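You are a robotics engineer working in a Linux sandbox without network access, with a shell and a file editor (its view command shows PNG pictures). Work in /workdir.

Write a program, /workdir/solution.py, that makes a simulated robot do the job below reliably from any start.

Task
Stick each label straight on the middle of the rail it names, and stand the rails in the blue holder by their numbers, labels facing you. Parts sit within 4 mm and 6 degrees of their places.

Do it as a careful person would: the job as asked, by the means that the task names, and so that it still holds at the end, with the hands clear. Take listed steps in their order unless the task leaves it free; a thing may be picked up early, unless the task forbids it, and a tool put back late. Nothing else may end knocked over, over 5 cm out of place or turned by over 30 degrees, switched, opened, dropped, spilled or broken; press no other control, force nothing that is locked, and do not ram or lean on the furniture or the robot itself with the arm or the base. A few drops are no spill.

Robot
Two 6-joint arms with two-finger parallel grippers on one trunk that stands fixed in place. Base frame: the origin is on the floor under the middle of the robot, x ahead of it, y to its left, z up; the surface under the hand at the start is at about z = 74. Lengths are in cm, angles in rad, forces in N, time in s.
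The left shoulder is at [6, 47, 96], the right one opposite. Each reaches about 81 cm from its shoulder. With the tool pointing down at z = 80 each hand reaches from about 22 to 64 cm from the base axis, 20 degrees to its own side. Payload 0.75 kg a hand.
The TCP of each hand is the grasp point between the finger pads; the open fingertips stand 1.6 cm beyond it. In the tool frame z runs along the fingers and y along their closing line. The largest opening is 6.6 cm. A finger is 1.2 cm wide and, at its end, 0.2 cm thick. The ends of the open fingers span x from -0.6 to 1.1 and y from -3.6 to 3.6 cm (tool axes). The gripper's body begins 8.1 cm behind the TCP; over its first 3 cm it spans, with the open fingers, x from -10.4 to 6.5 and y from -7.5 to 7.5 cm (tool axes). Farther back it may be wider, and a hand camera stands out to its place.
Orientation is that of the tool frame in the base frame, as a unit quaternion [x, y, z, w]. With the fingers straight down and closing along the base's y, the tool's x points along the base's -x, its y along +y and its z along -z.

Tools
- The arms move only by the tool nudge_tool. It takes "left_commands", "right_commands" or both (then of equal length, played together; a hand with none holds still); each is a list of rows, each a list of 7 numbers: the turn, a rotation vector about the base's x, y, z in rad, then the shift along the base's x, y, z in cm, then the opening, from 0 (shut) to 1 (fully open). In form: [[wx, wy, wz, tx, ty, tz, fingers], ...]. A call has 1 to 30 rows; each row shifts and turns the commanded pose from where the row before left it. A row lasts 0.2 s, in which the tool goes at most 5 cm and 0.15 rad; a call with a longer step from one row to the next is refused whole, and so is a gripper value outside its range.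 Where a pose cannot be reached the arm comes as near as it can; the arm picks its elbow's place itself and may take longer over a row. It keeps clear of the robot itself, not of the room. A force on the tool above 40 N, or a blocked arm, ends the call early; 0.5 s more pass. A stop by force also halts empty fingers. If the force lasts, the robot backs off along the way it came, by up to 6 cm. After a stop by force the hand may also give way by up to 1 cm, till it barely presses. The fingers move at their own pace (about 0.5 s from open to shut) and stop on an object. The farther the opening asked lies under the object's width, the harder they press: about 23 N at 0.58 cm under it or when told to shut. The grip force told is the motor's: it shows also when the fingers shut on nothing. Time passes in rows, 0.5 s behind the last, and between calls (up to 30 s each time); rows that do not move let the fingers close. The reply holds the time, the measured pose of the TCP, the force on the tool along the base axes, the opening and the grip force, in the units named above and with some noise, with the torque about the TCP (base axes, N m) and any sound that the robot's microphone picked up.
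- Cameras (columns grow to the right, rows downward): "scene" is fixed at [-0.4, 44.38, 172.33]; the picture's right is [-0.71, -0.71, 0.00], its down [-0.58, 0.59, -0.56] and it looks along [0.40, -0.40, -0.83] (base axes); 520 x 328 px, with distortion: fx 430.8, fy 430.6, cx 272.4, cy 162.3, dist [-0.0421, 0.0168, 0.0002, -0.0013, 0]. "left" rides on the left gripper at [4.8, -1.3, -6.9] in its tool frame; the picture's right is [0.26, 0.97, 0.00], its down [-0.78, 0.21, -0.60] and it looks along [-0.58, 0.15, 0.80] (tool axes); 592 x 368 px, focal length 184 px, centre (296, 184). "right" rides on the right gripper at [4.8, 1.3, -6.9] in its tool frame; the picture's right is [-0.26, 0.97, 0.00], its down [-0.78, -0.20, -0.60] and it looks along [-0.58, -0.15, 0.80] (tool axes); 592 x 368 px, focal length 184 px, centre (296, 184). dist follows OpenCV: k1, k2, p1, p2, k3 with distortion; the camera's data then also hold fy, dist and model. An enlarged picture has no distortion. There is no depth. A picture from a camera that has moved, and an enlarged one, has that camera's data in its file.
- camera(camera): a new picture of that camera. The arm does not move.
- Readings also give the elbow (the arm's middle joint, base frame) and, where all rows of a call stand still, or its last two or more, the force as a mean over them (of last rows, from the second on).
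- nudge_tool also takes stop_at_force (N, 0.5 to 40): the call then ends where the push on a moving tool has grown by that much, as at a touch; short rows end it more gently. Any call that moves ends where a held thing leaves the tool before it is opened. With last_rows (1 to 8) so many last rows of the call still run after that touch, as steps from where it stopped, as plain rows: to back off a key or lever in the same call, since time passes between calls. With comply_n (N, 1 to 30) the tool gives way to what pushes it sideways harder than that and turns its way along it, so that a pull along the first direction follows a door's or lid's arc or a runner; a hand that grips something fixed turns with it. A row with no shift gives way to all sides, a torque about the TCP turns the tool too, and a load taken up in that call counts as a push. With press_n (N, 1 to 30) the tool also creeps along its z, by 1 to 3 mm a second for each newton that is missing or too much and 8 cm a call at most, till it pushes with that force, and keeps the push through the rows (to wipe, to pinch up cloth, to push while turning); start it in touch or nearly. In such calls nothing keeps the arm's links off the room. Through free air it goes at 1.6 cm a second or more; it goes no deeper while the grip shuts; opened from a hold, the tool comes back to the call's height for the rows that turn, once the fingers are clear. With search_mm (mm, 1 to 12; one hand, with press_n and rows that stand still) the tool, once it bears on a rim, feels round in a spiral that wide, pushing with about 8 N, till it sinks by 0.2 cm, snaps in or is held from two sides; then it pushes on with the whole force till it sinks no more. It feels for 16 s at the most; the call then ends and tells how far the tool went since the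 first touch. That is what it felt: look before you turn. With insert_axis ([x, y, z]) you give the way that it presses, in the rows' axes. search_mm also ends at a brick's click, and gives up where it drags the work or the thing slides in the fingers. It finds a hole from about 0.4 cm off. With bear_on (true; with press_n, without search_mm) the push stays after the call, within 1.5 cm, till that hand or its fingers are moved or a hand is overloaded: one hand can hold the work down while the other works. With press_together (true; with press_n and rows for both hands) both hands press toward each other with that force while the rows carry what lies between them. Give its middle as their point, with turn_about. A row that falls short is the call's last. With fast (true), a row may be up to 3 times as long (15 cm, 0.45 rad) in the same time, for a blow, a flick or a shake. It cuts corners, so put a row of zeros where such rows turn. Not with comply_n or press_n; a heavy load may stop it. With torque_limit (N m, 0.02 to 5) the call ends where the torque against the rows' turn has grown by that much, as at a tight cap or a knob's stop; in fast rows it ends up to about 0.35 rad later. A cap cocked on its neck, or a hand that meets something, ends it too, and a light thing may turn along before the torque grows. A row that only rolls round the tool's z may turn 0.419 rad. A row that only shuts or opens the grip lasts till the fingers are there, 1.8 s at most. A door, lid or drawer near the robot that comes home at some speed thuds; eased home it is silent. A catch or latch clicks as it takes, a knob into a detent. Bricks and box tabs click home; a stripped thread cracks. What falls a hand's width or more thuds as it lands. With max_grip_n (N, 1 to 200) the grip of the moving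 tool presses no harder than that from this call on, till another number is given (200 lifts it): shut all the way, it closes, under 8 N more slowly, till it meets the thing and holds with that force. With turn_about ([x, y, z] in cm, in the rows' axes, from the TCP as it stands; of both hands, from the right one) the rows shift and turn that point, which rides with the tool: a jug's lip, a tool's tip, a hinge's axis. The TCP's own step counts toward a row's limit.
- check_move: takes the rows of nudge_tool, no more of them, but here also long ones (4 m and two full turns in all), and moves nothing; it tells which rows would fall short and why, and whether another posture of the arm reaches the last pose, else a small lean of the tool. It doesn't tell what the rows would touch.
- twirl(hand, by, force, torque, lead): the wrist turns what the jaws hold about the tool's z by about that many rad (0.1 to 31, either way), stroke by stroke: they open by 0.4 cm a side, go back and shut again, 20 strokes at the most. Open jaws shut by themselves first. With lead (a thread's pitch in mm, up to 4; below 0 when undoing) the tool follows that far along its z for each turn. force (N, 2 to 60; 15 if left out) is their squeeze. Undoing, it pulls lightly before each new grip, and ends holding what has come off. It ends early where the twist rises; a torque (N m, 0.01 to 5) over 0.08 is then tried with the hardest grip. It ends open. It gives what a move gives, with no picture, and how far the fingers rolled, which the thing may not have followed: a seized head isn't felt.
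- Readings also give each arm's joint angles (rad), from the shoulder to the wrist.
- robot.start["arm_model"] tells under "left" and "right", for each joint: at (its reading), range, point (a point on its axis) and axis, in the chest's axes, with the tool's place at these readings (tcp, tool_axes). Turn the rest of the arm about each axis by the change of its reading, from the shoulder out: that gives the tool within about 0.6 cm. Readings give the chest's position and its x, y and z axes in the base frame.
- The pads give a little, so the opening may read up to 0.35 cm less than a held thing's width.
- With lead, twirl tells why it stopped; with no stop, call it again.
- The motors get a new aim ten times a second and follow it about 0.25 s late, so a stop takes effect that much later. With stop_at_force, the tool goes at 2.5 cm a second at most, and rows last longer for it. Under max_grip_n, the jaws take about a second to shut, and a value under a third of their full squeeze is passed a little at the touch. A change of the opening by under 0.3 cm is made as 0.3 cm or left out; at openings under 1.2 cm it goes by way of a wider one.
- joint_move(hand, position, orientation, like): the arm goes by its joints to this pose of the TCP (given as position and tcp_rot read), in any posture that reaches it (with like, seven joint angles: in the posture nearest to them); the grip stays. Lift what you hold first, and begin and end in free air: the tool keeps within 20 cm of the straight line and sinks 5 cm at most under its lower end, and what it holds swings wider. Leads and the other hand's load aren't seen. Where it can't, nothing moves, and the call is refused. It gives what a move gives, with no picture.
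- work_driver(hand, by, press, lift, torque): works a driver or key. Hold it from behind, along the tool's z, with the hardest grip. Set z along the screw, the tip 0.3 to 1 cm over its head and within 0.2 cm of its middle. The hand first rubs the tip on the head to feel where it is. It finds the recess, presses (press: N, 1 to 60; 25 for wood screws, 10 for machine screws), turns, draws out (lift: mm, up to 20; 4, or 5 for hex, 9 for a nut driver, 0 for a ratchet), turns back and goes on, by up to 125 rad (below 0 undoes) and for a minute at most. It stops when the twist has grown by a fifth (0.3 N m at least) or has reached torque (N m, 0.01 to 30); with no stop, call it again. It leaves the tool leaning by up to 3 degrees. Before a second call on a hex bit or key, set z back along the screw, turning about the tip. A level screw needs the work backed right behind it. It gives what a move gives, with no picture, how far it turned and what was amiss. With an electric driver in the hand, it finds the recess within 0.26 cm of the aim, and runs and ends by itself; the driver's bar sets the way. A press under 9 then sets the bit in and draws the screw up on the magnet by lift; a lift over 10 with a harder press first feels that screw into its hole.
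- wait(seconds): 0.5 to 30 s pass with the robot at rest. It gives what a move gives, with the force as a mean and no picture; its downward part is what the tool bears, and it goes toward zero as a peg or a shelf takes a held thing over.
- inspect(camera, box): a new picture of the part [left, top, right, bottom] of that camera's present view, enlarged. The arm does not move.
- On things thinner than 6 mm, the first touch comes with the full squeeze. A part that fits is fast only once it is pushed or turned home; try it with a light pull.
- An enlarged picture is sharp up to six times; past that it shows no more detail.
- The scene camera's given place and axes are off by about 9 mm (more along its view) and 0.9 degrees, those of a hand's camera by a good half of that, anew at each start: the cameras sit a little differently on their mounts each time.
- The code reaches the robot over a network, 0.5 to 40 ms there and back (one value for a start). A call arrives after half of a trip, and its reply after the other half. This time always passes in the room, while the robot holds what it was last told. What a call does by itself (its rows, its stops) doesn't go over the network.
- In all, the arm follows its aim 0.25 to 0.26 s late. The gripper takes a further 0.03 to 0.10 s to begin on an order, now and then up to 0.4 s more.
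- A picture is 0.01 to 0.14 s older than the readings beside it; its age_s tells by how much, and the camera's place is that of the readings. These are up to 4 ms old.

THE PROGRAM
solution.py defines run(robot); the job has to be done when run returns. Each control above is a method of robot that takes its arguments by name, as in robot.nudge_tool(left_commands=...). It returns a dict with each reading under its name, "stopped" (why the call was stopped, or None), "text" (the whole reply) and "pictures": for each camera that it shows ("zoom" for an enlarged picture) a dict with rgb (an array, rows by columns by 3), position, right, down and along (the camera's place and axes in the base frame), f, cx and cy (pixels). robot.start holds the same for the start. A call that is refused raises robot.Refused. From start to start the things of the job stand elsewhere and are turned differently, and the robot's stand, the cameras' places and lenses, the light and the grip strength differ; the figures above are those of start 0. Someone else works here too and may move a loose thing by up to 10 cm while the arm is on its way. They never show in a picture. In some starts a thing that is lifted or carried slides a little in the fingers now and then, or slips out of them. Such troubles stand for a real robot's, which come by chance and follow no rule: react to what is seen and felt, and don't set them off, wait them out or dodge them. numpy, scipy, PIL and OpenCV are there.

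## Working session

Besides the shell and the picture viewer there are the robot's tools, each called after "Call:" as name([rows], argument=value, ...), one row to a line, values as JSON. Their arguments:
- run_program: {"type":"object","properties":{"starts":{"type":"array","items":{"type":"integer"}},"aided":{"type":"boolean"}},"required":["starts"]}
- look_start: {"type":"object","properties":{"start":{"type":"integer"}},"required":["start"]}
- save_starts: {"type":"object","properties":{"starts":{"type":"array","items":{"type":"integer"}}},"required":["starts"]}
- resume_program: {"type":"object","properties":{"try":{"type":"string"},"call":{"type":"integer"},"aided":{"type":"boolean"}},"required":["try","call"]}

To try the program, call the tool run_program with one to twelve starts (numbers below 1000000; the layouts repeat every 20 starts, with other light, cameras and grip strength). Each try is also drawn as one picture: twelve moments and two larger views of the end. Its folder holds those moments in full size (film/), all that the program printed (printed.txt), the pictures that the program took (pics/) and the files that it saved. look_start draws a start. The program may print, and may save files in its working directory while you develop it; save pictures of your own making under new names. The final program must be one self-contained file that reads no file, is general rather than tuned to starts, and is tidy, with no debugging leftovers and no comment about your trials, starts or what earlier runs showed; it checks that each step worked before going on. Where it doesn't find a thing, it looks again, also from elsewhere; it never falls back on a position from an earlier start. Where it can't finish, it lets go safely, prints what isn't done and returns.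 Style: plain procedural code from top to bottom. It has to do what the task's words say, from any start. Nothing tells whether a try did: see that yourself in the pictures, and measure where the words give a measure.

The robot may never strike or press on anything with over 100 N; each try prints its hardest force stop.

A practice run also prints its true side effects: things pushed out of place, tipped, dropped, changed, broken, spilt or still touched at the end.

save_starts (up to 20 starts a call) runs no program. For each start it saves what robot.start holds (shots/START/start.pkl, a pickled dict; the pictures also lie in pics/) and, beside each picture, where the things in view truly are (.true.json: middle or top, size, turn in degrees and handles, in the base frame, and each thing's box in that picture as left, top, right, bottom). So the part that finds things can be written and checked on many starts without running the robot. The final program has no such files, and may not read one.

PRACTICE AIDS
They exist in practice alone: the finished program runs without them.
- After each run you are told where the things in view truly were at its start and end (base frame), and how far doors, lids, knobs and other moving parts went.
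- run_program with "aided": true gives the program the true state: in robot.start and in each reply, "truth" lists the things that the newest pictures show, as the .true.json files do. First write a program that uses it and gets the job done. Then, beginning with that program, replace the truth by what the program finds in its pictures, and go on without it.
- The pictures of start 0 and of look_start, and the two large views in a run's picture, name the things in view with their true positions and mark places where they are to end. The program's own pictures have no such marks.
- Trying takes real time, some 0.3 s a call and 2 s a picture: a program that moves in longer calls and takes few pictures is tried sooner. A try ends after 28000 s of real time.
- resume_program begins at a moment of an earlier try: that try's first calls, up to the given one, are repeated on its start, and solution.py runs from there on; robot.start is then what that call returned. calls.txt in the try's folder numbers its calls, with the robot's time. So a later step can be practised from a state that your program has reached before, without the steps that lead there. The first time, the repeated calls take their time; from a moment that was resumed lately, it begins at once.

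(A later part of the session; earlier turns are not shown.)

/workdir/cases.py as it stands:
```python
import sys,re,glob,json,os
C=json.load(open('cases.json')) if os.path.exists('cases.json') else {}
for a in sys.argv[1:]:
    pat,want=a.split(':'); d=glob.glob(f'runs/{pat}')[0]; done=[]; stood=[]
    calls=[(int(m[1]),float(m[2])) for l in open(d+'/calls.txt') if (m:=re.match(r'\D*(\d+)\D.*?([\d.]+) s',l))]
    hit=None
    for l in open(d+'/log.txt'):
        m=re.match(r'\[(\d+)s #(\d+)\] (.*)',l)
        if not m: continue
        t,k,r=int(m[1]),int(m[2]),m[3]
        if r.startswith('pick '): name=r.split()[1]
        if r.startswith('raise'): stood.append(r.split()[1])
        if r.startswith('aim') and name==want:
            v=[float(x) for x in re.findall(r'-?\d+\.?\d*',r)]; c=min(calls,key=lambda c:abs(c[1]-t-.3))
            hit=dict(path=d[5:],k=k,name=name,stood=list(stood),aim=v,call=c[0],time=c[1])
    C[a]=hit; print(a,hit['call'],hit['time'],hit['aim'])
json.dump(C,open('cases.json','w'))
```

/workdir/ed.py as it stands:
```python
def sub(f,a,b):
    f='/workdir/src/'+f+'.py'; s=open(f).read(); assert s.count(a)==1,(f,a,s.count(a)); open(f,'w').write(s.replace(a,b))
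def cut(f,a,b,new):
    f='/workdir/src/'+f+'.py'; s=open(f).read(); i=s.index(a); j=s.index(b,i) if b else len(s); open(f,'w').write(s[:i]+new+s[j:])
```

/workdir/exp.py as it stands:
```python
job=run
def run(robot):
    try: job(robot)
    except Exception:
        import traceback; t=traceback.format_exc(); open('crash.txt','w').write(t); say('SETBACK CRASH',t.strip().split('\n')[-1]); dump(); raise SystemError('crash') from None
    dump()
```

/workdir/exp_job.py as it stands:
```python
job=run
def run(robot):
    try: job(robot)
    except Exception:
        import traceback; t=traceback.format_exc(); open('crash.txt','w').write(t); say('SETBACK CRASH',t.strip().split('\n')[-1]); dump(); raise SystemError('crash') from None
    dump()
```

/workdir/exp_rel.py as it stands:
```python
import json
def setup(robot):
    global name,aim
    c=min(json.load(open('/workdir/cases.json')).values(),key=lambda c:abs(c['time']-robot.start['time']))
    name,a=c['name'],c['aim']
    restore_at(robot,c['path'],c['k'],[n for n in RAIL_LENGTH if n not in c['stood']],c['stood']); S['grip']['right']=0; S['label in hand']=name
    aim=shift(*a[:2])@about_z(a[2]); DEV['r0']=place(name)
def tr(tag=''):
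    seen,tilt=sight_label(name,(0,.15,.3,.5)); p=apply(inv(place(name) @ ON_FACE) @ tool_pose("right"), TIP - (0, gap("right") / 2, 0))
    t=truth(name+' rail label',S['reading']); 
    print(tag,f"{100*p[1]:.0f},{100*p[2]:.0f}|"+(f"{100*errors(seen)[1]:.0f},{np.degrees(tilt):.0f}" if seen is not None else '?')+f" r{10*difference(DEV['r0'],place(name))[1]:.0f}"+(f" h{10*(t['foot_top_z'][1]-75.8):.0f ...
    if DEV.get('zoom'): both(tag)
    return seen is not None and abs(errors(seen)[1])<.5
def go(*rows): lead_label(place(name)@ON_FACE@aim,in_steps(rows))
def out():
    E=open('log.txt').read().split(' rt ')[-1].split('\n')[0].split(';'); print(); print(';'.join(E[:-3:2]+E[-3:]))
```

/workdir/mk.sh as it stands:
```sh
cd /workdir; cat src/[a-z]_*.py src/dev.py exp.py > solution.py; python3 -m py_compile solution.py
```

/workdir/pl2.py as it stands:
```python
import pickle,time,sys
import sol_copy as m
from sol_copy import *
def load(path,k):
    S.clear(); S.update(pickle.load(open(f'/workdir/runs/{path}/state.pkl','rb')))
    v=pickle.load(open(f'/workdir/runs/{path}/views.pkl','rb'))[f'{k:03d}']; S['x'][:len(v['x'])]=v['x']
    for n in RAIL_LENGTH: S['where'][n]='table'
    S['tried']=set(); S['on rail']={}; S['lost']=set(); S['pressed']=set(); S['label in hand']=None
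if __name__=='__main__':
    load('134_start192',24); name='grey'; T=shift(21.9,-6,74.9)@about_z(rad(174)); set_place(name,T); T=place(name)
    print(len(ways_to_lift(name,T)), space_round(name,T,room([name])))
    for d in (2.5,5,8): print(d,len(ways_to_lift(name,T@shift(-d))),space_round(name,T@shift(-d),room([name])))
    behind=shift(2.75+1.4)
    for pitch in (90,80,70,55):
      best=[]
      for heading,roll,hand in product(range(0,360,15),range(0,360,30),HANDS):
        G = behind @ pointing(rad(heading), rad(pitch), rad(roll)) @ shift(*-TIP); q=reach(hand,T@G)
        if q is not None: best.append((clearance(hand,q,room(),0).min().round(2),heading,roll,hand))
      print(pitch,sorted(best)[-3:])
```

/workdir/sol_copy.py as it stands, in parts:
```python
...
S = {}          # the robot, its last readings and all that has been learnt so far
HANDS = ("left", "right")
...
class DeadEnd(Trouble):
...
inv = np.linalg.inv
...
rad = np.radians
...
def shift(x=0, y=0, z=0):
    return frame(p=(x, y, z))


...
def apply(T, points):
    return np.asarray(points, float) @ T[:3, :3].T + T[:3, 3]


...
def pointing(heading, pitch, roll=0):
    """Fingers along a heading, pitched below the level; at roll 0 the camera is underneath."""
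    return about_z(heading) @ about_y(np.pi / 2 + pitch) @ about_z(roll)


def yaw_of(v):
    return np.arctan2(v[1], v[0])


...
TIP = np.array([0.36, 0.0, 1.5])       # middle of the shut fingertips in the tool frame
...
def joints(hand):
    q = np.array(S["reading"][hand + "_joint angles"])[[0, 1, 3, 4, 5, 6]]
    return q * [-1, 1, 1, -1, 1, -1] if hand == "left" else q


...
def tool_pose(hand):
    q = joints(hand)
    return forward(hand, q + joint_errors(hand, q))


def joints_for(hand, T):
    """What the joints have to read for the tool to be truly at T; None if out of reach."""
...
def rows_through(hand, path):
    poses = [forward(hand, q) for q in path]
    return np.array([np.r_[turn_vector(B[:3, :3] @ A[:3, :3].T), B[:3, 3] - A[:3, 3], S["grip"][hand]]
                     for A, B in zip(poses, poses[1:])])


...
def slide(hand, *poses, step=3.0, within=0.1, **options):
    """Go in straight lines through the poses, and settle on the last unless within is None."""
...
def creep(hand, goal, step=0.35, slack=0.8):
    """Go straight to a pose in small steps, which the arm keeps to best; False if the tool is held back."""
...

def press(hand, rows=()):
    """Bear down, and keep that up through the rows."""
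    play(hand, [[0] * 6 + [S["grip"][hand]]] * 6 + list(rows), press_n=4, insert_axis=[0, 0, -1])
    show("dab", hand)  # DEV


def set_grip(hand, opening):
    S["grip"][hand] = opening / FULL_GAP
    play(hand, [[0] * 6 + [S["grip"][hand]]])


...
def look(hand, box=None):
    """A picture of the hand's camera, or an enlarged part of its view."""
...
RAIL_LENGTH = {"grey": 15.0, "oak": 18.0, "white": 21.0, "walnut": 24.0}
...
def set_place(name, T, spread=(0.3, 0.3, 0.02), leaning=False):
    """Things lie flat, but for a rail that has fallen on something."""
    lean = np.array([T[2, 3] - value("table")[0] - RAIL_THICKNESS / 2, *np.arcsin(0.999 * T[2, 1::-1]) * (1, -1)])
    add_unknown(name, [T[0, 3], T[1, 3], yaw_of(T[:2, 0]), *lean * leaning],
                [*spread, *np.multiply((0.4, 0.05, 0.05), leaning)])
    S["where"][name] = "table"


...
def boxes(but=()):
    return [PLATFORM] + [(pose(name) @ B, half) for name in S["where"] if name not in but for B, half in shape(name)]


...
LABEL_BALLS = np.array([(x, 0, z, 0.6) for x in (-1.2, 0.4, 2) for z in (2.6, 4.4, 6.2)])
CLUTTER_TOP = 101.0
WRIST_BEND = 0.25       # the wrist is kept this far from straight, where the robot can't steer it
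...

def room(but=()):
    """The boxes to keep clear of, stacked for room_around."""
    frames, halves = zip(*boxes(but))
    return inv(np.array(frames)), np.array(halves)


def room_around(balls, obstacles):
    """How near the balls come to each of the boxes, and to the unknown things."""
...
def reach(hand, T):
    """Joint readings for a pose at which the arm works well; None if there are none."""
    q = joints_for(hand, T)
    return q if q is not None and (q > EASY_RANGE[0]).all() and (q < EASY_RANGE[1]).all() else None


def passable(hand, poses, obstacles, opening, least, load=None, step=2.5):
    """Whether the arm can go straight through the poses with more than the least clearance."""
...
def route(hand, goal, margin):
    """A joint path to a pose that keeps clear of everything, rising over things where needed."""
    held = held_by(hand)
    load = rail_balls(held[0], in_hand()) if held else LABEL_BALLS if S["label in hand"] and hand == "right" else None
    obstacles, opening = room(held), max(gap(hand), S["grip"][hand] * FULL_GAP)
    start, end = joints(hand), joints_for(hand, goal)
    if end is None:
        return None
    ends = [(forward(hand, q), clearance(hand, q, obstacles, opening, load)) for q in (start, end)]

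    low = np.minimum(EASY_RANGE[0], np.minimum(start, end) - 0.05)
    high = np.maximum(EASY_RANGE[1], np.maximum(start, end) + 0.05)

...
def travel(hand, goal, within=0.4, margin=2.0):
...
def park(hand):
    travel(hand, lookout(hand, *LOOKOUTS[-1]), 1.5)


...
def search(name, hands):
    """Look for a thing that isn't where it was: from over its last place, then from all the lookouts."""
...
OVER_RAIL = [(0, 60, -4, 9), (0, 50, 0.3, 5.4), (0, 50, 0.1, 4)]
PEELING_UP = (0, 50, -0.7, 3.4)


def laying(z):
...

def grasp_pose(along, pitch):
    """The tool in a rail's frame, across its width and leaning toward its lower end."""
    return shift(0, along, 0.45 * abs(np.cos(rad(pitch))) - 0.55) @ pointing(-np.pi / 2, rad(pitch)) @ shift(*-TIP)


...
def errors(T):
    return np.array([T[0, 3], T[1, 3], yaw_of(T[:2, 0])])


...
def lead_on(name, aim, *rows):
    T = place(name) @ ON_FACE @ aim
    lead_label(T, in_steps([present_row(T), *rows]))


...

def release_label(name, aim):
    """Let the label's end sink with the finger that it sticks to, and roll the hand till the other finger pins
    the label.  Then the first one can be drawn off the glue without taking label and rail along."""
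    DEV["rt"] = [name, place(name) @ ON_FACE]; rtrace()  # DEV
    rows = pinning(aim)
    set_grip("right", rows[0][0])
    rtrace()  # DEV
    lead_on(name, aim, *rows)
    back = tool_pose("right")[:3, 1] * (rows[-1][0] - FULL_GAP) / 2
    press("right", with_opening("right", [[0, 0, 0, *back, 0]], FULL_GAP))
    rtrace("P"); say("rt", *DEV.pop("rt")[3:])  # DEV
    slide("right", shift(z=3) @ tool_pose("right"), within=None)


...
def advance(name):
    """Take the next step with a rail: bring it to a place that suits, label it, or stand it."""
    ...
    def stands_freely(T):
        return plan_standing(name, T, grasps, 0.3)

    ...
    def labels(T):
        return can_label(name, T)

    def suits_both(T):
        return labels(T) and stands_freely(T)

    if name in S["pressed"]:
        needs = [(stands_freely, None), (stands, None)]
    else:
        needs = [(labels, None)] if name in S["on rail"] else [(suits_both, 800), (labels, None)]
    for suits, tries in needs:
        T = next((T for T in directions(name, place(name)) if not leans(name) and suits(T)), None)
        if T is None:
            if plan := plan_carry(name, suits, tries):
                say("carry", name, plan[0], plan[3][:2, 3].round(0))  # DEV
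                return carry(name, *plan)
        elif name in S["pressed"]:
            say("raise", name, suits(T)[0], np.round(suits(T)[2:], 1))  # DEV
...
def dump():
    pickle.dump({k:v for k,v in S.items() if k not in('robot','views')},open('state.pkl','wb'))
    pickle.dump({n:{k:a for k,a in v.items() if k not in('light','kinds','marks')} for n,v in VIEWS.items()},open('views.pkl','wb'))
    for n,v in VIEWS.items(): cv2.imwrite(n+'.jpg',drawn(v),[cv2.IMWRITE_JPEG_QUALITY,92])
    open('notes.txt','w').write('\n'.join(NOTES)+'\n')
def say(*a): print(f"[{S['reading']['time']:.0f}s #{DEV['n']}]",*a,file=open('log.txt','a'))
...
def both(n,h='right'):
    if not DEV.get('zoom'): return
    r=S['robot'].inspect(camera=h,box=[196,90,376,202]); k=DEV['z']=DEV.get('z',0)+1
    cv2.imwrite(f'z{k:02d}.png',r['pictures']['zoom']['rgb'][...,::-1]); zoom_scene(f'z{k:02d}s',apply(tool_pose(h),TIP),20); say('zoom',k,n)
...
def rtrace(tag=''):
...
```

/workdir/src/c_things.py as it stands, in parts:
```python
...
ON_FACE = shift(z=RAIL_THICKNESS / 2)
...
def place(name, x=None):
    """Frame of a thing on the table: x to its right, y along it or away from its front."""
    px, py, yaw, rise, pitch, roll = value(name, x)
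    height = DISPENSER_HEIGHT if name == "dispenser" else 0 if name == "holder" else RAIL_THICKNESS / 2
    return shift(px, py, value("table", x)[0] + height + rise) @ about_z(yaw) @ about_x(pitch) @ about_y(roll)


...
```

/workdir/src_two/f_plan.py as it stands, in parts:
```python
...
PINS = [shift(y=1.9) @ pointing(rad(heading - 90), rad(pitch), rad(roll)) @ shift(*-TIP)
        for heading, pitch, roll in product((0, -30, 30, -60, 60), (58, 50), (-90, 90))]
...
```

```bash
cd /workdir && rm -f cases.json; python3 cases.py 173_start252:grey 173_start245:white 173_start249:oak 173_start250:walnut 173_start253:grey; cat exp_rel.py - > exp.py <<'E'
def run(robot):
    setup(robot); T=place(name)@ON_FACE; ob=room([name]); print(errors(T).round(2))
    first=True
    for roll,aside,pitch in product((90,-90,0),(0,25,-25,50,-50),(50,42,35)):
        G=shift(y=1)@pointing(rad(-90+aside),rad(pitch),rad(roll))@shift(*-TIP)
        if not passable('left',[T@G@shift(z=-8),T@G],ob,0,.5): continue
        if first!=(roll,): travel('left',shift(z=3)@T@G@shift(z=-8)); set_grip('left',0); first=(roll,)
        path=[joints_for('left',T@G@shift(z=-z)) for z in (6,4,3,2,1,0)]
        rows=rows_through('left',[*np.linspace(joints('left'),path[0],9),*path[1:]])
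        text=robot.check_move(left_commands=rows.tolist())['text']
        print(aside,pitch,roll,re.findall(r"row (\d+): [^;]*; short by ([\d.]+)",text))
    print(text); dump()
E
bash mk.sh
```

```text
173_start252:grey 210 272.3 [-0.01, -0.15, 0.03]
173_start245:white 564 666.6 [-0.1, 0.31, 0.01]
173_start249:oak 239 321.9 [0.0, 0.25, 0.0]
173_start250:walnut 839 947.9 [0.25, -0.03, -0.02]
173_start253:grey 149 215.0 [-0.17, 0.4, 0.0]
```

Call:
resume_program(try="173_start252", call=210, aided=true)

```text
start 252: the program crashed; ended at 273 s after 2 calls; force stops 0; side effects: lb label grey is still touched; picture: runs/175_start252/film.png
truly, at the start (base frame, cm): walnut rail middle [32.8, 8.7, 74.9], turned -90.0 degrees; walnut rail label middle [45.3, -49.6, 81.6], turned -104.0 degrees; white rail middle [32.9, 30.7, 74.9], turned -104.0 degrees; white rail label middle [48.3, -38.0, 81.6], turned -104.0 degrees; oak rail middle [40.4, 16.8, 74.9], turned -93.0 degrees; oak rail label middle [43.8, -55.4, 81.6], turned -104.0 degrees; grey rail middle [26.6, -9.0, 74.9], turned 176.0 degrees; grey rail label middle [46.8, -43.8, 81.6], turned -104.0 degrees; ribbon box middle [80.0, 29.0, 76.5], turned -100.0 degrees
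truly, at the end (base frame, cm): walnut rail middle [32.8, 8.7, 74.9], turned -90.0 degrees; walnut rail label middle [45.2, -49.6, 81.5], turned -104.0 degrees; white rail middle [32.9, 30.7, 74.9], turned -104.0 degrees; white rail label middle [48.2, -38.0, 81.5], turned -104.0 degrees; oak rail middle [40.4, 16.8, 74.9], turned -93.0 degrees; oak rail label middle [43.7, -55.4, 81.5], turned -104.0 degrees; grey rail middle [32.3, -11.9, 74.9], turned -165.0 degrees; grey rail label middle [32.5, -11.9, 76.5], turned -166.0 degrees; labelling leaflet middle [70.6, -9.1, 87.3], turned -107.0 degrees; part label dispenser middle [49.9, -47.7, 77.7], turned -104.0 degrees
[ 32.25 -11.91  -2.9 ]
Traceback (most recent call last):
  File "solution.py", line 2119, in run
    print(text); dump()
          ^^^^
UnboundLocalError: cannot access local variable 'text' where it is not associated with a value
```

```bash
cd /workdir && cat > l5.py <<'E'
import glob,re,pickle,numpy as np
for d in sorted(glob.glob('runs/173_*')):
    V=pickle.load(open(d+'/views.pkl','rb')); o=[]
    for l in open(d+'/log.txt'):
        m=re.match(r'\[(\d+)s #(\d+)\] (.*)',l)
        if not m: continue
        if m[3].startswith('pick '): name=m[3].split()[1]
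        if m[3].startswith('rt '):
            v=V[f'{int(m[2]):03d}']; x=v['x'][v['index'][name]]; o.append(f"{name} {x[0]:.0f},{x[1]:.0f},{(np.degrees(x[2])+180)%360-180:.0f}")
    print(d[5:],*o,sep=' | ')
E
python3 l5.py
```

```text
173_start244 | grey 28,-11,-180 | oak 26,-12,-180 | white 26,-12,180 | walnut 26,-12,0
173_start245 | grey 28,-12,-180 | oak 26,-12,-179 | white 26,-12,-180 | walnut 26,-12,-0
173_start246 | grey 28,-18,180 | oak 28,-15,180 | walnut 34,0,0
173_start247 | grey 36,-24,180 | oak 36,-24,180 | white 30,-21,180 | walnut 36,-24,180
173_start248 | grey 30,-18,167 | oak 32,-12,-164 | white 30,-15,-180 | walnut 30,-15,-180
173_start249 | oak 52,-48,0 | white 52,-48,1 | walnut 28,-3,0
173_start250 | grey 28,-12,180 | oak 28,-15,-180 | white 28,-12,1 | walnut 26,-12,-180
173_start251 | grey 28,-24,180 | oak 28,-24,-165 | white 26,6,15 | walnut 28,-12,-180
173_start252 | grey 32,-12,-166 | oak 32,-12,-165 | white 32,-12,-165 | walnut 32,-12,-165
173_start253 | grey 38,-18,180 | oak 38,-15,-165 | white 34,-15,-164 | walnut 36,-18,165
173_start256 | grey 30,-9,-150 | oak 30,-9,-150 | white 28,-12,-180 | walnut 30,-3,0
173_start260 | grey 28,-12,-180 | oak 28,3,44 | walnut 26,6,15 | white 26,-12,0
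```

```bash
cd /workdir && rm -f cases.json; python3 cases.py 173_start246:walnut 173_start256:walnut 173_start260:oak
```

```text
173_start246:walnut 588 687.7 [0.02, 0.02, 0.02]
173_start256:walnut 704 795.3 [-0.0, 0.18, -0.0]
173_start260:oak 365 451.6 [-0.01, -0.39, -0.0]
```

Call:
resume_program(try="173_start246", call=588, aided=true)

```text
start 246: the program ran to its end; ended at 715 s after 45 calls; force stops 0; side effects: lb label walnut is still touched; picture: runs/176_start246/film.png
truly, at the start (base frame, cm): walnut rail middle [36.2, 4.8, 74.9], turned -90.0 degrees; walnut rail label middle [29.6, -52.8, 81.6], turned -85.0 degrees; white rail middle [36.4, 28.5, 74.9], turned -61.0 degrees; white rail label middle [28.5, -40.8, 81.6], turned -85.0 degrees; oak rail middle [37.9, 14.4, 74.9], turned -82.0 degrees; oak rail label middle [30.2, -58.8, 81.6], turned -85.0 degrees; grey rail middle [29.2, -8.7, 74.9], turned -91.0 degrees; grey rail label middle [29.1, -46.8, 81.6], turned -85.0 degrees
truly, at the end (base frame, cm): walnut rail middle [33.9, 0.2, 74.9], turned 0.0 degrees; walnut rail label middle [33.9, 0.4, 77.0], turned 0.0 degrees; white rail middle [25.8, -12.3, 74.9], turned 0.0 degrees; white rail label middle [30.4, -40.7, 81.5], turned -85.0 degrees; oak rail middle [42.0, -21.7, 83.8], turned 90.0 degrees; grey rail middle [42.0, -28.8, 82.3], turned -90.0 degrees; grey rail label middle [41.0, -28.8, 82.3], turned -90.0 degrees; labelling leaflet middle [64.7, -21.1, 87.3], turned -89.0 degrees
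[34.09  0.23  0.01]
0 50 90 []
0 42 90 []
0 35 90 []
25 42 90 []
-25 50 90 []
-25 42 90 []
-25 35 90 []
50 50 90 []
-50 50 90 []
-50 42 90 []
-50 35 90 []
0 50 -90 []
0 42 -90 []
0 35 -90 []
25 42 -90 []
25 35 -90 []
-25 50 -90 []
-25 42 -90 []
-25 35 -90 []
-50 50 -90 []
-50 42 -90 []
-50 35 -90 []
0 50 0 []
0 42 0 []
0 35 0 []
25 42 0 []
-25 50 0 []
-25 42 0 []
-25 35 0 []
50 50 0 []
50 42 0 []
-50 50 0 []
-50 42 0 []
-50 35 0 []
every row is in reach
```

```bash
cd /workdir && cat > e2.py <<'E'
from ed import *
sub('d_room','''def room(but=()):
    """The boxes to keep clear of, stacked for room_around."""
    frames, halves = zip(*boxes(but))
''','''def room(but=(), hands=()):
    """The boxes to keep clear of, stacked for room_around."""
    frames, halves = zip(*boxes(but), *[(tool_pose(hand) @ B, half) for hand in hands for B, half in HAND_BOXES])
''')
sub('d_room','''CLUTTER_TOP =''','''HAND_BOXES = [(shift(z=-2.5), (2, 2, 4)), (shift(-2, 0, -15), (9, 7.5, 8))]
CLUTTER_TOP =''')
sub('d_room','''obstacles, opening = room(held), max''','''obstacles, opening = room(held, set(HANDS) - {hand}), max''')
sub('a_base','''def press(hand, rows=()):''','''def press(hand, rows=(), **options):''')
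sub('a_base','''insert_axis=[0, 0, -1])''','''insert_axis=[0, 0, -1], **options)''')
sub('f_plan','''def grasp_pose(''','''PINS = [shift(y=0.7) @ pointing(rad(aside - 90), rad(pitch), rad(roll)) @ shift(*-TIP)
        for pitch, aside, roll in product((45, 38, 50), (0, 25, -25, 50, -50), (90, -90))]


def plan_pin(name, T):
    """The way in which the left fingertips come down on the label of a rail at T, facing the right hand; it is
    given on the rail's face.  None if there is none."""
    obstacles = room([name])
    ways = ([shift(z=2.5) @ G @ shift(z=-4), shift(z=1.5) @ G, shift(z=0.5) @ G] for G in PINS
            if reach("left", T @ ON_FACE @ G) is not None)
    return next((way for way in ways if passable("left", T @ ON_FACE @ way, obstacles, 0, 1.0, step=5)), None)


def grasp_pose(''')
sub('h_labels','''def release_label(name, aim):
    """Let the label's end sink''','''def release_pinned(name, aim, way):
    """Hold the laid label down with the left hand, so that the right one can be drawn off its glue without
    taking label and rail along."""
    T = place(name) @ ON_FACE
    DEV["rt"] = [name, T]; rtrace()  # DEV
    set_grip("left", 0)
    travel("left", T @ way[0])
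    slide("left", T @ way[1], within=0.2)
    creep("left", T @ way[2])
    rtrace("L"); both("pin")  # DEV
    press("left", bear_on=True)
    rtrace("P"); say("pin", apply(inv(T) @ tool_pose("left"), TIP).round(2)); both("pinned"); look("right")  # DEV
    lead_on(name, aim, *DRAWING_OFF)
    say("rt", *DEV.pop("rt")[3:]); both("off")  # DEV
    slide("left", shift(z=2) @ tool_pose("left"), T @ way[0], within=None)
    park("left")


def release_alone(name, aim):
    """Let the label's end sink''')
sub('h_labels','''    release_label(name, aim)
''','''    if way := plan_pin(name, place(name)):
        release_pinned(name, aim, way)
    else:
        say("SETBACK alone")  # DEV
        release_alone(name, aim)
''')
sub('f_plan','''PEELING_UP = (0, 50, -0.7, 3.4)
''','''PEELING_UP = (0, 50, -0.7, 3.4)
DRAWING_OFF = [(1.25, 50, -2.9, 0.4), (2.0, 50, -4.2, 0.5), (2.0, 50, -6.5, 1.2)]
''')
sub('i_job','''    def suits_both(T):
        return labels(T) and stands_freely(T)
''','''    def pins(T):
        return plan_pin(name, T) and labels(T)

    def suits_all(T):
        return pins(T) and stands_freely(T)
''')
sub('i_job','''[(suits_both, 800), (labels, None)]''','''[(suits_all, None), (pins, None), (labels, None)]''')
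E
python3 e2.py; cp exp_job.py exp.py; bash mk.sh; cp solution.py sol_copy.py; cat > pl5.py <<'E'
from pl2 import *
import glob,re
m.say=lambda *a:None
class Did(Exception): pass
def stub(n):
    def f(*a): raise Did(n,a)
    return f
for n in ('carry','stand','shove','pick_label','stick_label','press_label'): setattr(m,n,stub(n))
def solve(name):
    out=[]
    for _ in range(5):
        try: m.advance(name)
        except Did as d:
            n,a=d.args
            if n=='carry': set_place(name,a[4]); out.append('c'+a[1][0].upper()+'%.0f,%.0f,%.0f'%(*a[4][:2,3],np.degrees(yaw_of(a[4][:2,0]))))
            elif n=='shove': set_place(name,place(name)@a[3]); out.append(n)
            else: return out+['*'+a[1][0] if n=='stand' else 'pin' if plan_pin(name,place(name)) else 'ALONE']
        except Trouble: return out+['DEAD']
    return out+['LOOP']
runs={}
for d in sorted(glob.glob('runs/1[0-7]*/state.pkl')):
    d=d.split('/')[1]
    try: L=open(f'runs/{d}/log.txt').readline()
    except: continue
    if "'grey': 4" in L: runs[int(d.split('start')[1])%20]=(d,int(re.search(r'#(\d+)',L)[1]))
if __name__=='__main__':
  for lay,(d,k) in sorted(runs.items())[int(sys.argv[1])::2]:
    load(d,k); o=[lay]
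    for name in RAIL_LENGTH:
        t=time.time(); o+=['|']+solve(name); S['on rail'][name]=ON_FACE; S['pressed'].add(name); o+=solve(name)+['%.0fs'%(time.time()-t)]; S['where'][name]='holder'
    print(*o,flush=True)
E
(timeout 400 python3 pl5.py 0 > o0.txt & timeout 400 python3 pl5.py 1 > o1.txt; wait); sort -n o0.txt o1.txt
```

```text
0 | pin cR28,-9,180 *r 6s | cL28,-3,30 pin cR26,-9,180 *r 10s | cL26,3,15 pin cL34,24,-90 *l 17s | cL26,-12,-0 pin cR28,-3,0 *l 25s
1 | cR28,-21,0 pin cR28,-24,180 *r 7s | cR28,-18,30 pin cR26,-24,180 *r 8s | cL28,-21,0 pin cR26,-21,-165 *r 18s | cL28,-3,180 pin cR28,-6,-165 *r 20s
2 | cR32,-21,0 pin cR32,-24,180 *r 13s | cR32,-21,-15 pin cR32,-24,180 *r 11s | cL28,-15,30 pin cR32,-24,180 *r 14s | cR32,-21,-15 pin cR32,-24,180 *r 21s
3 | cR34,-15,105 pin *r 2s | cR36,-18,60 pin cR36,-21,-90 *r 8s | cL36,-12,-105 pin cR36,-18,-120 *r 10s | cR36,-12,-15 pin cR36,-12,165 *r 16s
4 | cR28,-12,0 pin cR28,-12,180 *r 13s | cL28,-9,30 pin cR26,-12,180 *r 10s | cL26,-12,180 pin cR28,-9,-165 *r 19s | cL26,6,15 pin cL26,-3,0 *l 20s
5 | cR28,-12,0 pin cR28,-12,180 *r 11s | cL28,-9,30 pin cR26,-12,180 *r 9s | cL26,-12,180 pin cR26,-6,180 *r 19s | cL26,6,15 pin cL26,-3,0 *l 19s
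6 | cR28,-18,0 pin cR28,-18,180 *r 10s | cL28,-12,0 pin cR28,-18,-165 *r 9s | cL28,-18,180 pin cR26,-12,180 *r 17s | cL28,3,0 pin *l 2s
7 | cR34,-15,105 pin *r 3s | cL36,-18,-150 pin cR36,-24,180 *r 10s | cL30,-21,180 pin cR36,-24,180 *r 11s | cR36,-18,0 pin cR36,-24,180 *r 19s
8 | pin cR32,-12,180 *r 12s | cL32,-12,0 pin cR32,-12,180 *r 15s | cL32,-12,0 pin cR32,-12,165 *r 15s | cL32,-3,180 pin *l 3s
9 | cR28,-21,0 pin cR28,-27,180 *r 8s | cR28,-21,30 pin cR26,-27,180 *r 8s | cL30,-21,180 ALONE cR28,-24,-165 *r 20s | cR28,-6,0 pin cR28,-12,180 *r 18s
10 | cR28,-12,0 pin cR28,-12,180 *r 12s | cL28,-9,30 pin cR28,-12,180 *r 10s | cL28,-12,-0 pin cL34,18,-90 *l 20s | cL26,6,-165 pin cR28,-3,0 *l 20s
11 | cR28,-21,60 pin cR28,-27,-150 *r 7s | cL28,6,30 pin cR28,-27,-150 *r 8s | cL26,6,15 pin cL30,0,-90 *r 20s | cR28,-6,0 pin cR28,-12,180 *r 18s
12 | pin cR32,-12,180 *r 12s | cL32,-12,0 pin cR32,-12,180 *r 14s | cL32,-12,0 pin cR32,-12,180 *r 16s | cL32,-3,0 pin *l 4s
13 | cR34,-15,105 pin *r 6s | cL36,-15,0 pin cR38,-18,180 *r 17s | cL34,-15,-165 pin cR38,-18,180 *r 16s | cR38,-18,-15 pin cR36,-18,-150 *r 19s
15 | cR34,-15,105 pin *r 6s | cL36,-9,180 pin cR36,-9,180 *r 16s | cL36,-9,180 pin cR36,-9,180 *r 17s | cL36,0,0 pin *l 3s
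```

Call:
run_program(starts=[263,264,265,268], aided=true)

```text
start 263: the program ran to its end; ended at 1107 s after 996 calls; force stops 0; side effects: none; picture: runs/177_start263/film.png
truly, at the start (base frame, cm): walnut rail middle [43.4, -1.5, 74.9], turned -97.0 degrees; walnut rail label middle [35.6, -46.2, 81.6], turned -67.0 degrees; white rail middle [51.2, 17.5, 74.9], turned -88.0 degrees; white rail label middle [31.0, -35.1, 81.6], turned -67.0 degrees; oak rail middle [38.2, 8.6, 74.9], turned -89.0 degrees; oak rail label middle [37.9, -51.8, 81.6], turned -67.0 degrees; grey rail middle [36.5, -17.1, 74.9], turned 59.0 degrees; grey rail label middle [33.3, -40.7, 81.6], turned -67.0 degrees; part label dispenser middle [38.3, -41.9, 77.7], turned -67.0 degrees; labelling leaflet middle [71.6, -32.8, 87.3], turned -82.0 degrees
truly, at the end (base frame, cm): walnut rail middle [52.0, -12.3, 86.8], turned -90.0 degrees; walnut rail label middle [51.1, -12.4, 86.8], turned -90.0 degrees; white rail middle [52.0, -19.3, 85.3], turned 90.0 degrees; white rail label middle [51.1, -19.4, 85.2], turned -90.0 degrees; oak rail middle [52.0, -26.7, 83.8], turned 90.0 degrees; oak rail label middle [51.0, -26.7, 83.8], turned -90.0 degrees; grey rail middle [52.0, -33.8, 82.3], turned 90.0 degrees; grey rail label middle [51.0, -33.8, 82.3], turned -90.0 degrees; part label dispenser middle [38.3, -41.9, 77.7], turned -68.0 degrees

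start 264: the program ran to its end; ended at 1249 s after 1056 calls; force stops 0; side effects: none; picture: runs/177_start264/film.png
truly, at the start (base frame, cm): walnut rail middle [30.3, 8.8, 74.9], turned -97.0 degrees; walnut rail label middle [30.9, -50.4, 81.6], turned -96.0 degrees; white rail middle [34.3, 30.4, 74.9], turned -111.0 degrees; white rail label middle [32.2, -38.5, 81.6], turned -96.0 degrees; oak rail middle [31.5, 18.7, 74.9], turned -83.0 degrees; oak rail label middle [30.2, -56.4, 81.6], turned -96.0 degrees; grey rail middle [25.9, -14.2, 74.9], turned -102.0 degrees; grey rail label middle [31.5, -44.4, 81.6], turned -96.0 degrees; labelling leaflet middle [66.7, -17.1, 87.3], turned -91.0 degrees; part label dispenser middle [35.3, -47.9, 77.7], turned -96.0 degrees; ribbon box middle [75.0, 29.0, 76.5], turned -100.0 degrees
truly, at the end (base frame, cm): walnut rail middle [42.1, -2.3, 86.8], turned -90.0 degrees; walnut rail label middle [41.1, -2.4, 86.7], turned -90.0 degrees; white rail middle [42.0, -9.3, 85.3], turned 90.0 degrees; white rail label middle [41.1, -9.1, 85.3], turned -90.0 degrees; oak rail middle [41.9, -16.5, 83.8], turned -90.0 degrees; oak rail label middle [41.0, -16.5, 83.9], turned -90.0 degrees; grey rail middle [42.0, -23.7, 82.3], turned -90.0 degrees; grey rail label middle [41.1, -23.5, 82.2], turned -90.0 degrees; part label dispenser middle [35.3, -47.9, 77.7], turned -96.0 degrees

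start 265: the program ran to its end; ended at 1179 s after 1037 calls; force stops 0; side effects: none; picture: runs/177_start265/film.png
truly, at the start (base frame, cm): walnut rail middle [29.4, 9.4, 74.9], turned -88.0 degrees; walnut rail label middle [29.9, -47.3, 81.6], turned -83.0 degrees; white rail middle [42.6, 31.5, 74.9], turned -116.0 degrees; white rail label middle [28.5, -35.3, 81.6], turned -83.0 degrees; oak rail middle [23.7, 17.0, 74.9], turned -91.0 degrees; oak rail label middle [30.6, -53.2, 81.6], turned -83.0 degrees; grey rail middle [26.9, -15.7, 74.9], turned -60.0 degrees; grey rail label middle [29.2, -41.3, 81.6], turned -83.0 degrees; ribbon box middle [75.0, 29.0, 76.5], turned -100.0 degrees; labelling leaflet middle [65.6, -10.5, 87.3], turned -80.0 degrees
truly, at the end (base frame, cm): walnut rail middle [41.9, -2.1, 86.8], turned -90.0 degrees; walnut rail label middle [41.0, -2.3, 86.6], turned -90.0 degrees; white rail middle [42.0, -9.5, 85.3], turned 90.0 degrees; white rail label middle [41.1, -9.5, 85.2], turned -90.0 degrees; oak rail middle [41.9, -16.7, 83.8], turned -90.0 degrees; oak rail label middle [41.0, -16.6, 83.8], turned -90.0 degrees; grey rail middle [42.0, -23.8, 82.3], turned -90.0 degrees; grey rail label middle [41.1, -23.6, 82.2], turned -90.0 degrees; part label dispenser middle [33.6, -43.8, 77.7], turned -83.0 degrees

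start 268: the program ran to its end; ended at 1141 s after 997 calls; force stops 0; side effects: none; picture: runs/177_start268/film.png
truly, at the start (base frame, cm): walnut rail middle [42.6, 8.3, 74.9], turned -90.0 degrees; walnut rail label middle [37.1, -51.6, 81.6], turned -83.0 degrees; white rail middle [45.6, 32.9, 74.9], turned 18.0 degrees; white rail label middle [35.7, -39.7, 81.6], turned -83.0 degrees; oak rail middle [39.8, 15.8, 74.9], turned -88.0 degrees; oak rail label middle [37.8, -57.6, 81.6], turned -83.0 degrees; grey rail middle [29.9, -17.4, 74.9], turned 168.0 degrees; grey rail label middle [36.4, -45.7, 81.6], turned -83.0 degrees
truly, at the end (base frame, cm): walnut rail middle [46.9, -2.2, 86.8], turned -90.0 degrees; walnut rail label middle [46.0, -2.2, 86.9], turned -90.0 degrees; white rail middle [47.0, -9.5, 85.3], turned 90.0 degrees; white rail label middle [46.1, -9.7, 85.4], turned -90.0 degrees; oak rail middle [47.0, -16.5, 83.8], turned -90.0 degrees; oak rail label middle [46.1, -16.5, 83.6], turned -90.0 degrees; grey rail middle [47.0, -23.7, 82.3], turned 90.0 degrees; grey rail label middle [46.1, -23.6, 82.1], turned -90.0 degrees; part label dispenser middle [40.6, -48.2, 77.7], turned -84.0 degrees
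```

```bash
cd /workdir && python3 sm7.py 177_ | cut -c1-400; grep -h " rt \| pin " runs/177_*/log.txt | cut -c1-420 | head -12
```

```text
177_263 ND0 cR |#28gr70 a6 peel a6 r1 6>-8 =5,-7,-3 * cR |#66oa55 a2 r-0 21>0 =3,0,-0 cR #87 <oak is not where it was> * cL |#103wh70 a4 r-1 16>-10 =6,-11,0 cR unmeasured unmeasured * cR |#145wa55 loose a-0 r-1 11>1 =1,2,2 cR *
177_264 ND0 cR #24 <grey is not where it was> cR |#29gr75 a1 r-0 -1>-11 =-18,-12,0 cR * cL |#66oa70 loose a2 peel a3 r0 15>9 =2,9,1 cR * <left tool> #97 <right arm was stopped with oak rail> * cL |#113wh70 loose a2 r4 12>-6 =-19,-8,-1 cR * cL <left tool> #147 <left arm was stopped on its way> cL |#153wa75 a1 r-0 -8>-19 =10,-20,-0 cL *
177_265 ND0 cR |#28gr75 a5 r4 2>-12 =-14,-12,2 cR * cL |#72oa65 a3 r9 10>5 =-6,5,-2 cR * cL |#110wh70 loose a12 r-1 15>-10 =-1,-10,-1 cR * cL |#154wa75 a2 r2 -6>-16 =24,-15,-1 cL *
177_268 ND0 |#23gr75 #26 <grey label stayed on dispenser> |#26gr75 a3 r1 1>-17 =-7,-18,-0 cR <left tool> #43 <right arm was stopped with grey rail> <left tool> cR * cL |#64oa55 loose a3 r4 -2>-19 =-0,-18,-0 cR * cL |#100wh75 a2 peel a3 r0 24>10 =17,10,-0 cR * cL |#144wa50 a2 r-1 15>9 =2,5,3 *
[247s #47] pin [-0.2   0.61 -0.1 ]
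[263s #48] rt -17,8|r0 3,h16,t1; L-17,7|r1 3,h16,t0; P-17,7|r0 3,h16,t0; -18,6|r0 2,h15,t0; -19,4|r-1 2,h13,t0; -21,6|r-1 2,h13,t0; -23,4|r-1 1,h11,t0; -25,4|r-1 1,h10,t0; -28,4|r-1 -0,h7,t0; -30,5|r-1 -0,h1,t0; -33,4|r-1 -0,h1,t0; -36,6|r-1 -0,h1,t0; -40,6|r-1 -0,h1,t0; -43,6|r-1 0,h1,t0; -45,8|r-1 0,h1,t0; -49,9|r-1 0,h1,t0; -51,10|r-1 0,h1,t0; -54,10|r-1 0,h1,t0; -55,11|r-1 0,h1,t0; -60,12|r-1 0,h1,t0;
[458s #78] pin [-0.23  0.48 -0.06]
[473s #79] rt -19,10|r0 4,h16,t2; L-19,10|r0 4,h16,t0; P-18,9|r-1 4,h16,t0; -19,8|r-2 3,h14,t0; -20,7|r-3 3,h13,t0; -24,4|r-3 1,h10,t0; -26,4|r-3 1,h8,t0; -29,5|r-3 1,h6,t0; -30,5|r-3 1,h1,t0; -33,4|r-3 1,h1,t0; -34,4|r-3 1,h1,t0; -38,5|r-3 1,h1,t0; -40,6|r-3 1,h1,t0; -44,7|r-3 1,h1,t0; -47,8|r-3 1,h1,t0; -49,10|r-3 1,h1,t0; -53,11|r-3 1,h1,t0; -56,11|r-3 1,h1,t0; -57,12|r-3 1,h1,t0; -62,13|r-3 1,h1,t0;
[718s #116] pin [-0.15  0.45  0.06]
[732s #117] rt -16,11|r0 4,h19,t8; L-17,12|r0 3,h19,t9; P-19,10|r-1 2,h18,t5; -18,10|r-1 4,h18,t0; -19,8|r-1 2,h16,t0; -21,6|r-1 1,h13,t0; -25,4|r-1 0,h10,t0; -27,4|r-1 0,h9,t0; -28,5|r-1 0,h8,t0; -31,6|r-1 -1,h1,t0; -35,4|r-1 -1,h1,t0; -37,5|r-1 -1,h1,t0; -40,5|r-1 -1,h1,t0; -43,5|r-1 -1,h1,t0; -46,6|r-1 -1,h1,t0; -48,8|r-1 -1,h1,t0; -53,9|r-1 -1,h1,t0; -55,14|r-1 -1,h1,t0; -57,10|r-1 -1,h1,t0; -60,11|r-1 -1,h1,t0;
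[974s #160] pin [0.19 0.65 0.07]
[989s #161] rt -19,12|r0 3,h17,t2; L-19,12|r-0 3,h17,t3; P-19,12|r-1 3,h17,t2; -21,9|r-2 3,h14,t0; -22,8|r-2 2,h13,t0; -26,5|r-2 1,h9,t0; -27,4|r-2 1,h7,t0; -29,4|r-2 0,h4,t0; -32,4|r-2 0,h1,t0; -36,4|r-2 0,h1,t0; -38,5|r-2 0,h1,t0; -40,5|r-2 0,h1,t0; -43,6|r-2 0,h1,t0; -47,7|r-2 0,h1,t0; -51,7|r-2 0,h1,t0; -53,7|r-2 0,h1,t0; -55,10|r-2 0,h1,t0; -57,11|r-2 0,h1,t0; -58,12|r-2 0,h1,t0; -62,14|r-2 0,h1,t0;
[248s #42] pin [-0.02  0.43  0.05]
[264s #43] rt -20,11|r0 3,h16,t0; L-20,11|r0 2,h16,t0; P-20,11|r0 2,h16,t0; -21,10|r0 1,h15,t0; -24,8|r0 0,h12,t0; -26,6|r0 -1,h9,t0; -29,3|r0 -1,h5,t0; -30,4|r0 -1,h5,t0; -33,5|r0 -1,h1,t0; -35,5|r0 -1,h1,t0; -39,4|r0 -1,h1,t0; -43,5|r0 -1,h1,t0; -45,5|r0 -1,h1,t0; -49,5|r0 -1,h1,t0; -50,8|r0 -1,h1,t0; -54,7|r0 -1,h1,t0; -57,9|r0 -1,h1,t0; -59,10|r0 -1,h1,t0; -62,10|r0 -1,h1,t0; -64,12|r0 -1,h1,t0;
[525s #86] pin [-0.25  0.47  0.09]
[540s #87] rt -18,11|r0 5,h16,t0; L-18,11|r0 5,h16,t0; P-18,11|r0 4,h16,t0; -20,9|r0 4,h14,t0; -21,8|r-1 4,h13,t0; -23,6|r-1 4,h11,t0; -25,5|r-1 2,h8,t0; -29,5|r-1 1,h1,t0; -30,3|r-1 1,h1,t0; -33,3|r-1 1,h1,t0; -35,4|r-1 1,h1,t0; -37,4|r-1 1,h1,t0; -41,4|r-1 1,h1,t0; -44,6|r-1 1,h1,t0; -47,7|r-1 1,h1,t0; -50,8|r-1 1,h1,t0; -52,11|r-1 1,h1,t0; -56,9|r-1 1,h1,t0; -59,12|r-1 1,h1,t0; -62,13|r-1 1,h1,t0;
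```

```bash
cd /workdir; ls -l --time-style=full-iso o0.txt o1.txt runs/177_*/film.png runs/173_*/film.png| awk '{print $7,$9}' | cut -c1-8,19- | tr '\n' ' '; awk '{c[$4]++} END{for(k in c) print k,c[k]}' runs/177_start264/calls.txt; cat > pf.py <<'E'
from pl5 import *
import cProfile,pstats
d,k=runs[5]; load(d,k)
def go():
  for name in RAIL_LENGTH:
    solve(name); S['on rail'][name]=ON_FACE; S['pressed'].add(name); solve(name); S['where'][name]='holder'
cProfile.run('go()','pf.out'); pstats.Stats('pf.out').sort_stats('cumtime').print_stats(16)
E
python3 pf.py | tail -20 | cut -c1-120
```

```text
09:52:49 o0.txt 09:53:12 o1.txt 00:00:00 runs/173_start244/film.png 00:00:00 runs/173_start245/film.png 00:00:00 runs/173_start246/film.png 00:00:00 runs/173_start247/film.png 00:00:00 runs/173_start248/film.png 00:00:00 runs/173_start249/film.png 00:00:00 runs/173_start250/film.png 00:00:00 runs/173_start251/film.png 00:00:00 runs/173_start252/film.png 00:00:00 runs/173_start253/film.png 00:00:00 runs/173_start256/film.png 00:00:00 runs/173_start260/film.png 00:00:00 runs/177_start263/film.png 00:00:00 runs/177_start264/film.png 00:00:00 runs/177_start265/film.png 00:00:00 runs/177_start268/film.png camera 150
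wait 54
inspect 41
check_move 8
nudge_tool 803

   ncalls  tottime  percall  cumtime  percall filename:lineno(function)
        1    0.000    0.000   80.849   80.849 {built-in method builtins.exec}
        1    0.000    0.000   80.849   80.849 <string>:1(<module>)
        1    0.000    0.000   80.849   80.849 /workdir/pf.py:4(go)
        8    0.000    0.000   80.849   10.106 /workdir/pl5.py:9(solve)
       16    0.004    0.000   80.835    5.052 /workdir/sol_copy.py:1928(advance)
       17    0.062    0.004   79.797    4.694 /workdir/sol_copy.py:1404(plan_carry)
52379/26197    0.036    0.000   54.460    0.002 {built-in method builtins.all}
    47360    0.044    0.000   52.328    0.001 /workdir/sol_copy.py:1416(<genexpr>)
    23552    0.032    0.000   43.530    0.002 /workdir/sol_copy.py:1947(pins)
    20132    0.008    0.000   41.222    0.002 /workdir/sol_copy.py:1950(suits_all)
    48146    0.123    0.000   40.310    0.001 /workdir/sol_copy.py:925(passable)
    23556    0.051    0.000   36.409    0.002 /workdir/sol_copy.py:1284(plan_pin)
23589/23560    0.009    0.000   32.604    0.001 {built-in method builtins.next}
    37488    0.119    0.000   32.204    0.001 /workdir/sol_copy.py:1290(<genexpr>)
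       17    0.402    0.024   24.064    1.416 /workdir/sol_copy.py:1388(free_places)
   131307    0.496    0.000   24.031    0.000 /workdir/sol_copy.py:1313(space_round)
```

```bash
cd /workdir && sed -n '/#31\]/,/#41\]/p' runs/173_start249/log.txt | cut -c1-170 | head -24; python3 -c "
import cv2,numpy as np
d='runs/173_start249/'
ims=[cv2.resize(cv2.imread(d+f'{k:03d}.jpg'),(592,368)) for k in (31,32,33,34)]
cv2.imwrite('o.png',np.vstack([np.hstack(ims[:2]),np.hstack(ims[2:])]))"
```

```text
[184s #31] depth 0.42 [-0.13  1.19]
[184s #31] match grey [ 0.81 -0.33] [-6.  0.] 0.41
[184s #31] match grey [-0.92 -0.65] [4. 0.] 0.43
[184s #31] match grey [-0.67  2.07] [10.7  0. ] 0.42
[200s #32] check grey [-0.09 -0.06  0.  ] True
[203s #33] check grey [ 0.03  0.   -0.  ] True
[206s #34] match grey [-0.9  -1.64] [-6. 50.] 0.27
[206s #34] tip [-0.06 -0.79  3.31] ('rail true-est', [-0.17, 0.03], [28.1, -27.0], 'label', [-3.96, 13.61, -0.9])
[209s #35] match grey [-0.53 -1.12] [-8.  51.9] 0.3
[209s #35] tip [-0.04 -1.11  2.95] ('rail true-est', [-0.17, 0.01], [28.1, -27.0], 'label', [-3.96, 13.61, -0.9])
[211s #36] match grey [-0.8  -0.77] [-10.9  49.3] 0.28
[211s #36] tip [-0.07 -1.2   2.61] ('rail true-est', [-0.17, -0.0], [28.1, -27.0], 'label', [-3.97, 13.61, -0.9])
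[213s #37] match grey [-0.85 -1.49] [-9.4 49.2] 0.27
[213s #37] tip [-0.06 -1.45  2.26] ('rail true-est', [-0.18, 0.0], [28.1, -27.0], 'label', [-3.97, 13.61, -0.9])
[215s #38] match grey [-0.56 -1.95] [-2.2 36.5] 0.26
[215s #38] tip [-0.01 -1.5   1.89] ('rail true-est', [-0.17, -0.01], [28.1, -27.0], 'label', [-3.97, 13.61, -0.9])
[218s #39] match grey [1.46 0.14] [ 6.3 47.3] 0.3
[218s #39] tip [-0.03 -1.56  1.49] ('rail true-est', [-0.16, 0.02], [28.1, -27.0], 'label', [-3.97, 13.61, -0.9])
[220s #40] match grey [-0.55 -1.74] [-14.5  62.9] 0.25
[220s #40] tip [-0.11 -1.67  1.11] ('rail true-est', [-0.19, 0.01], [28.1, -27.0], 'label', [-3.98, 13.61, -0.9])
[220s #40] SETBACK the grey label is not in the fingers
[220s #40]   reading None [6.59, 0.0]
[220s #40]   truth [[28.1, -27.0, 74.9], 180.0, 0]
[223s #40] carry oak right [ 52. -48.]
```

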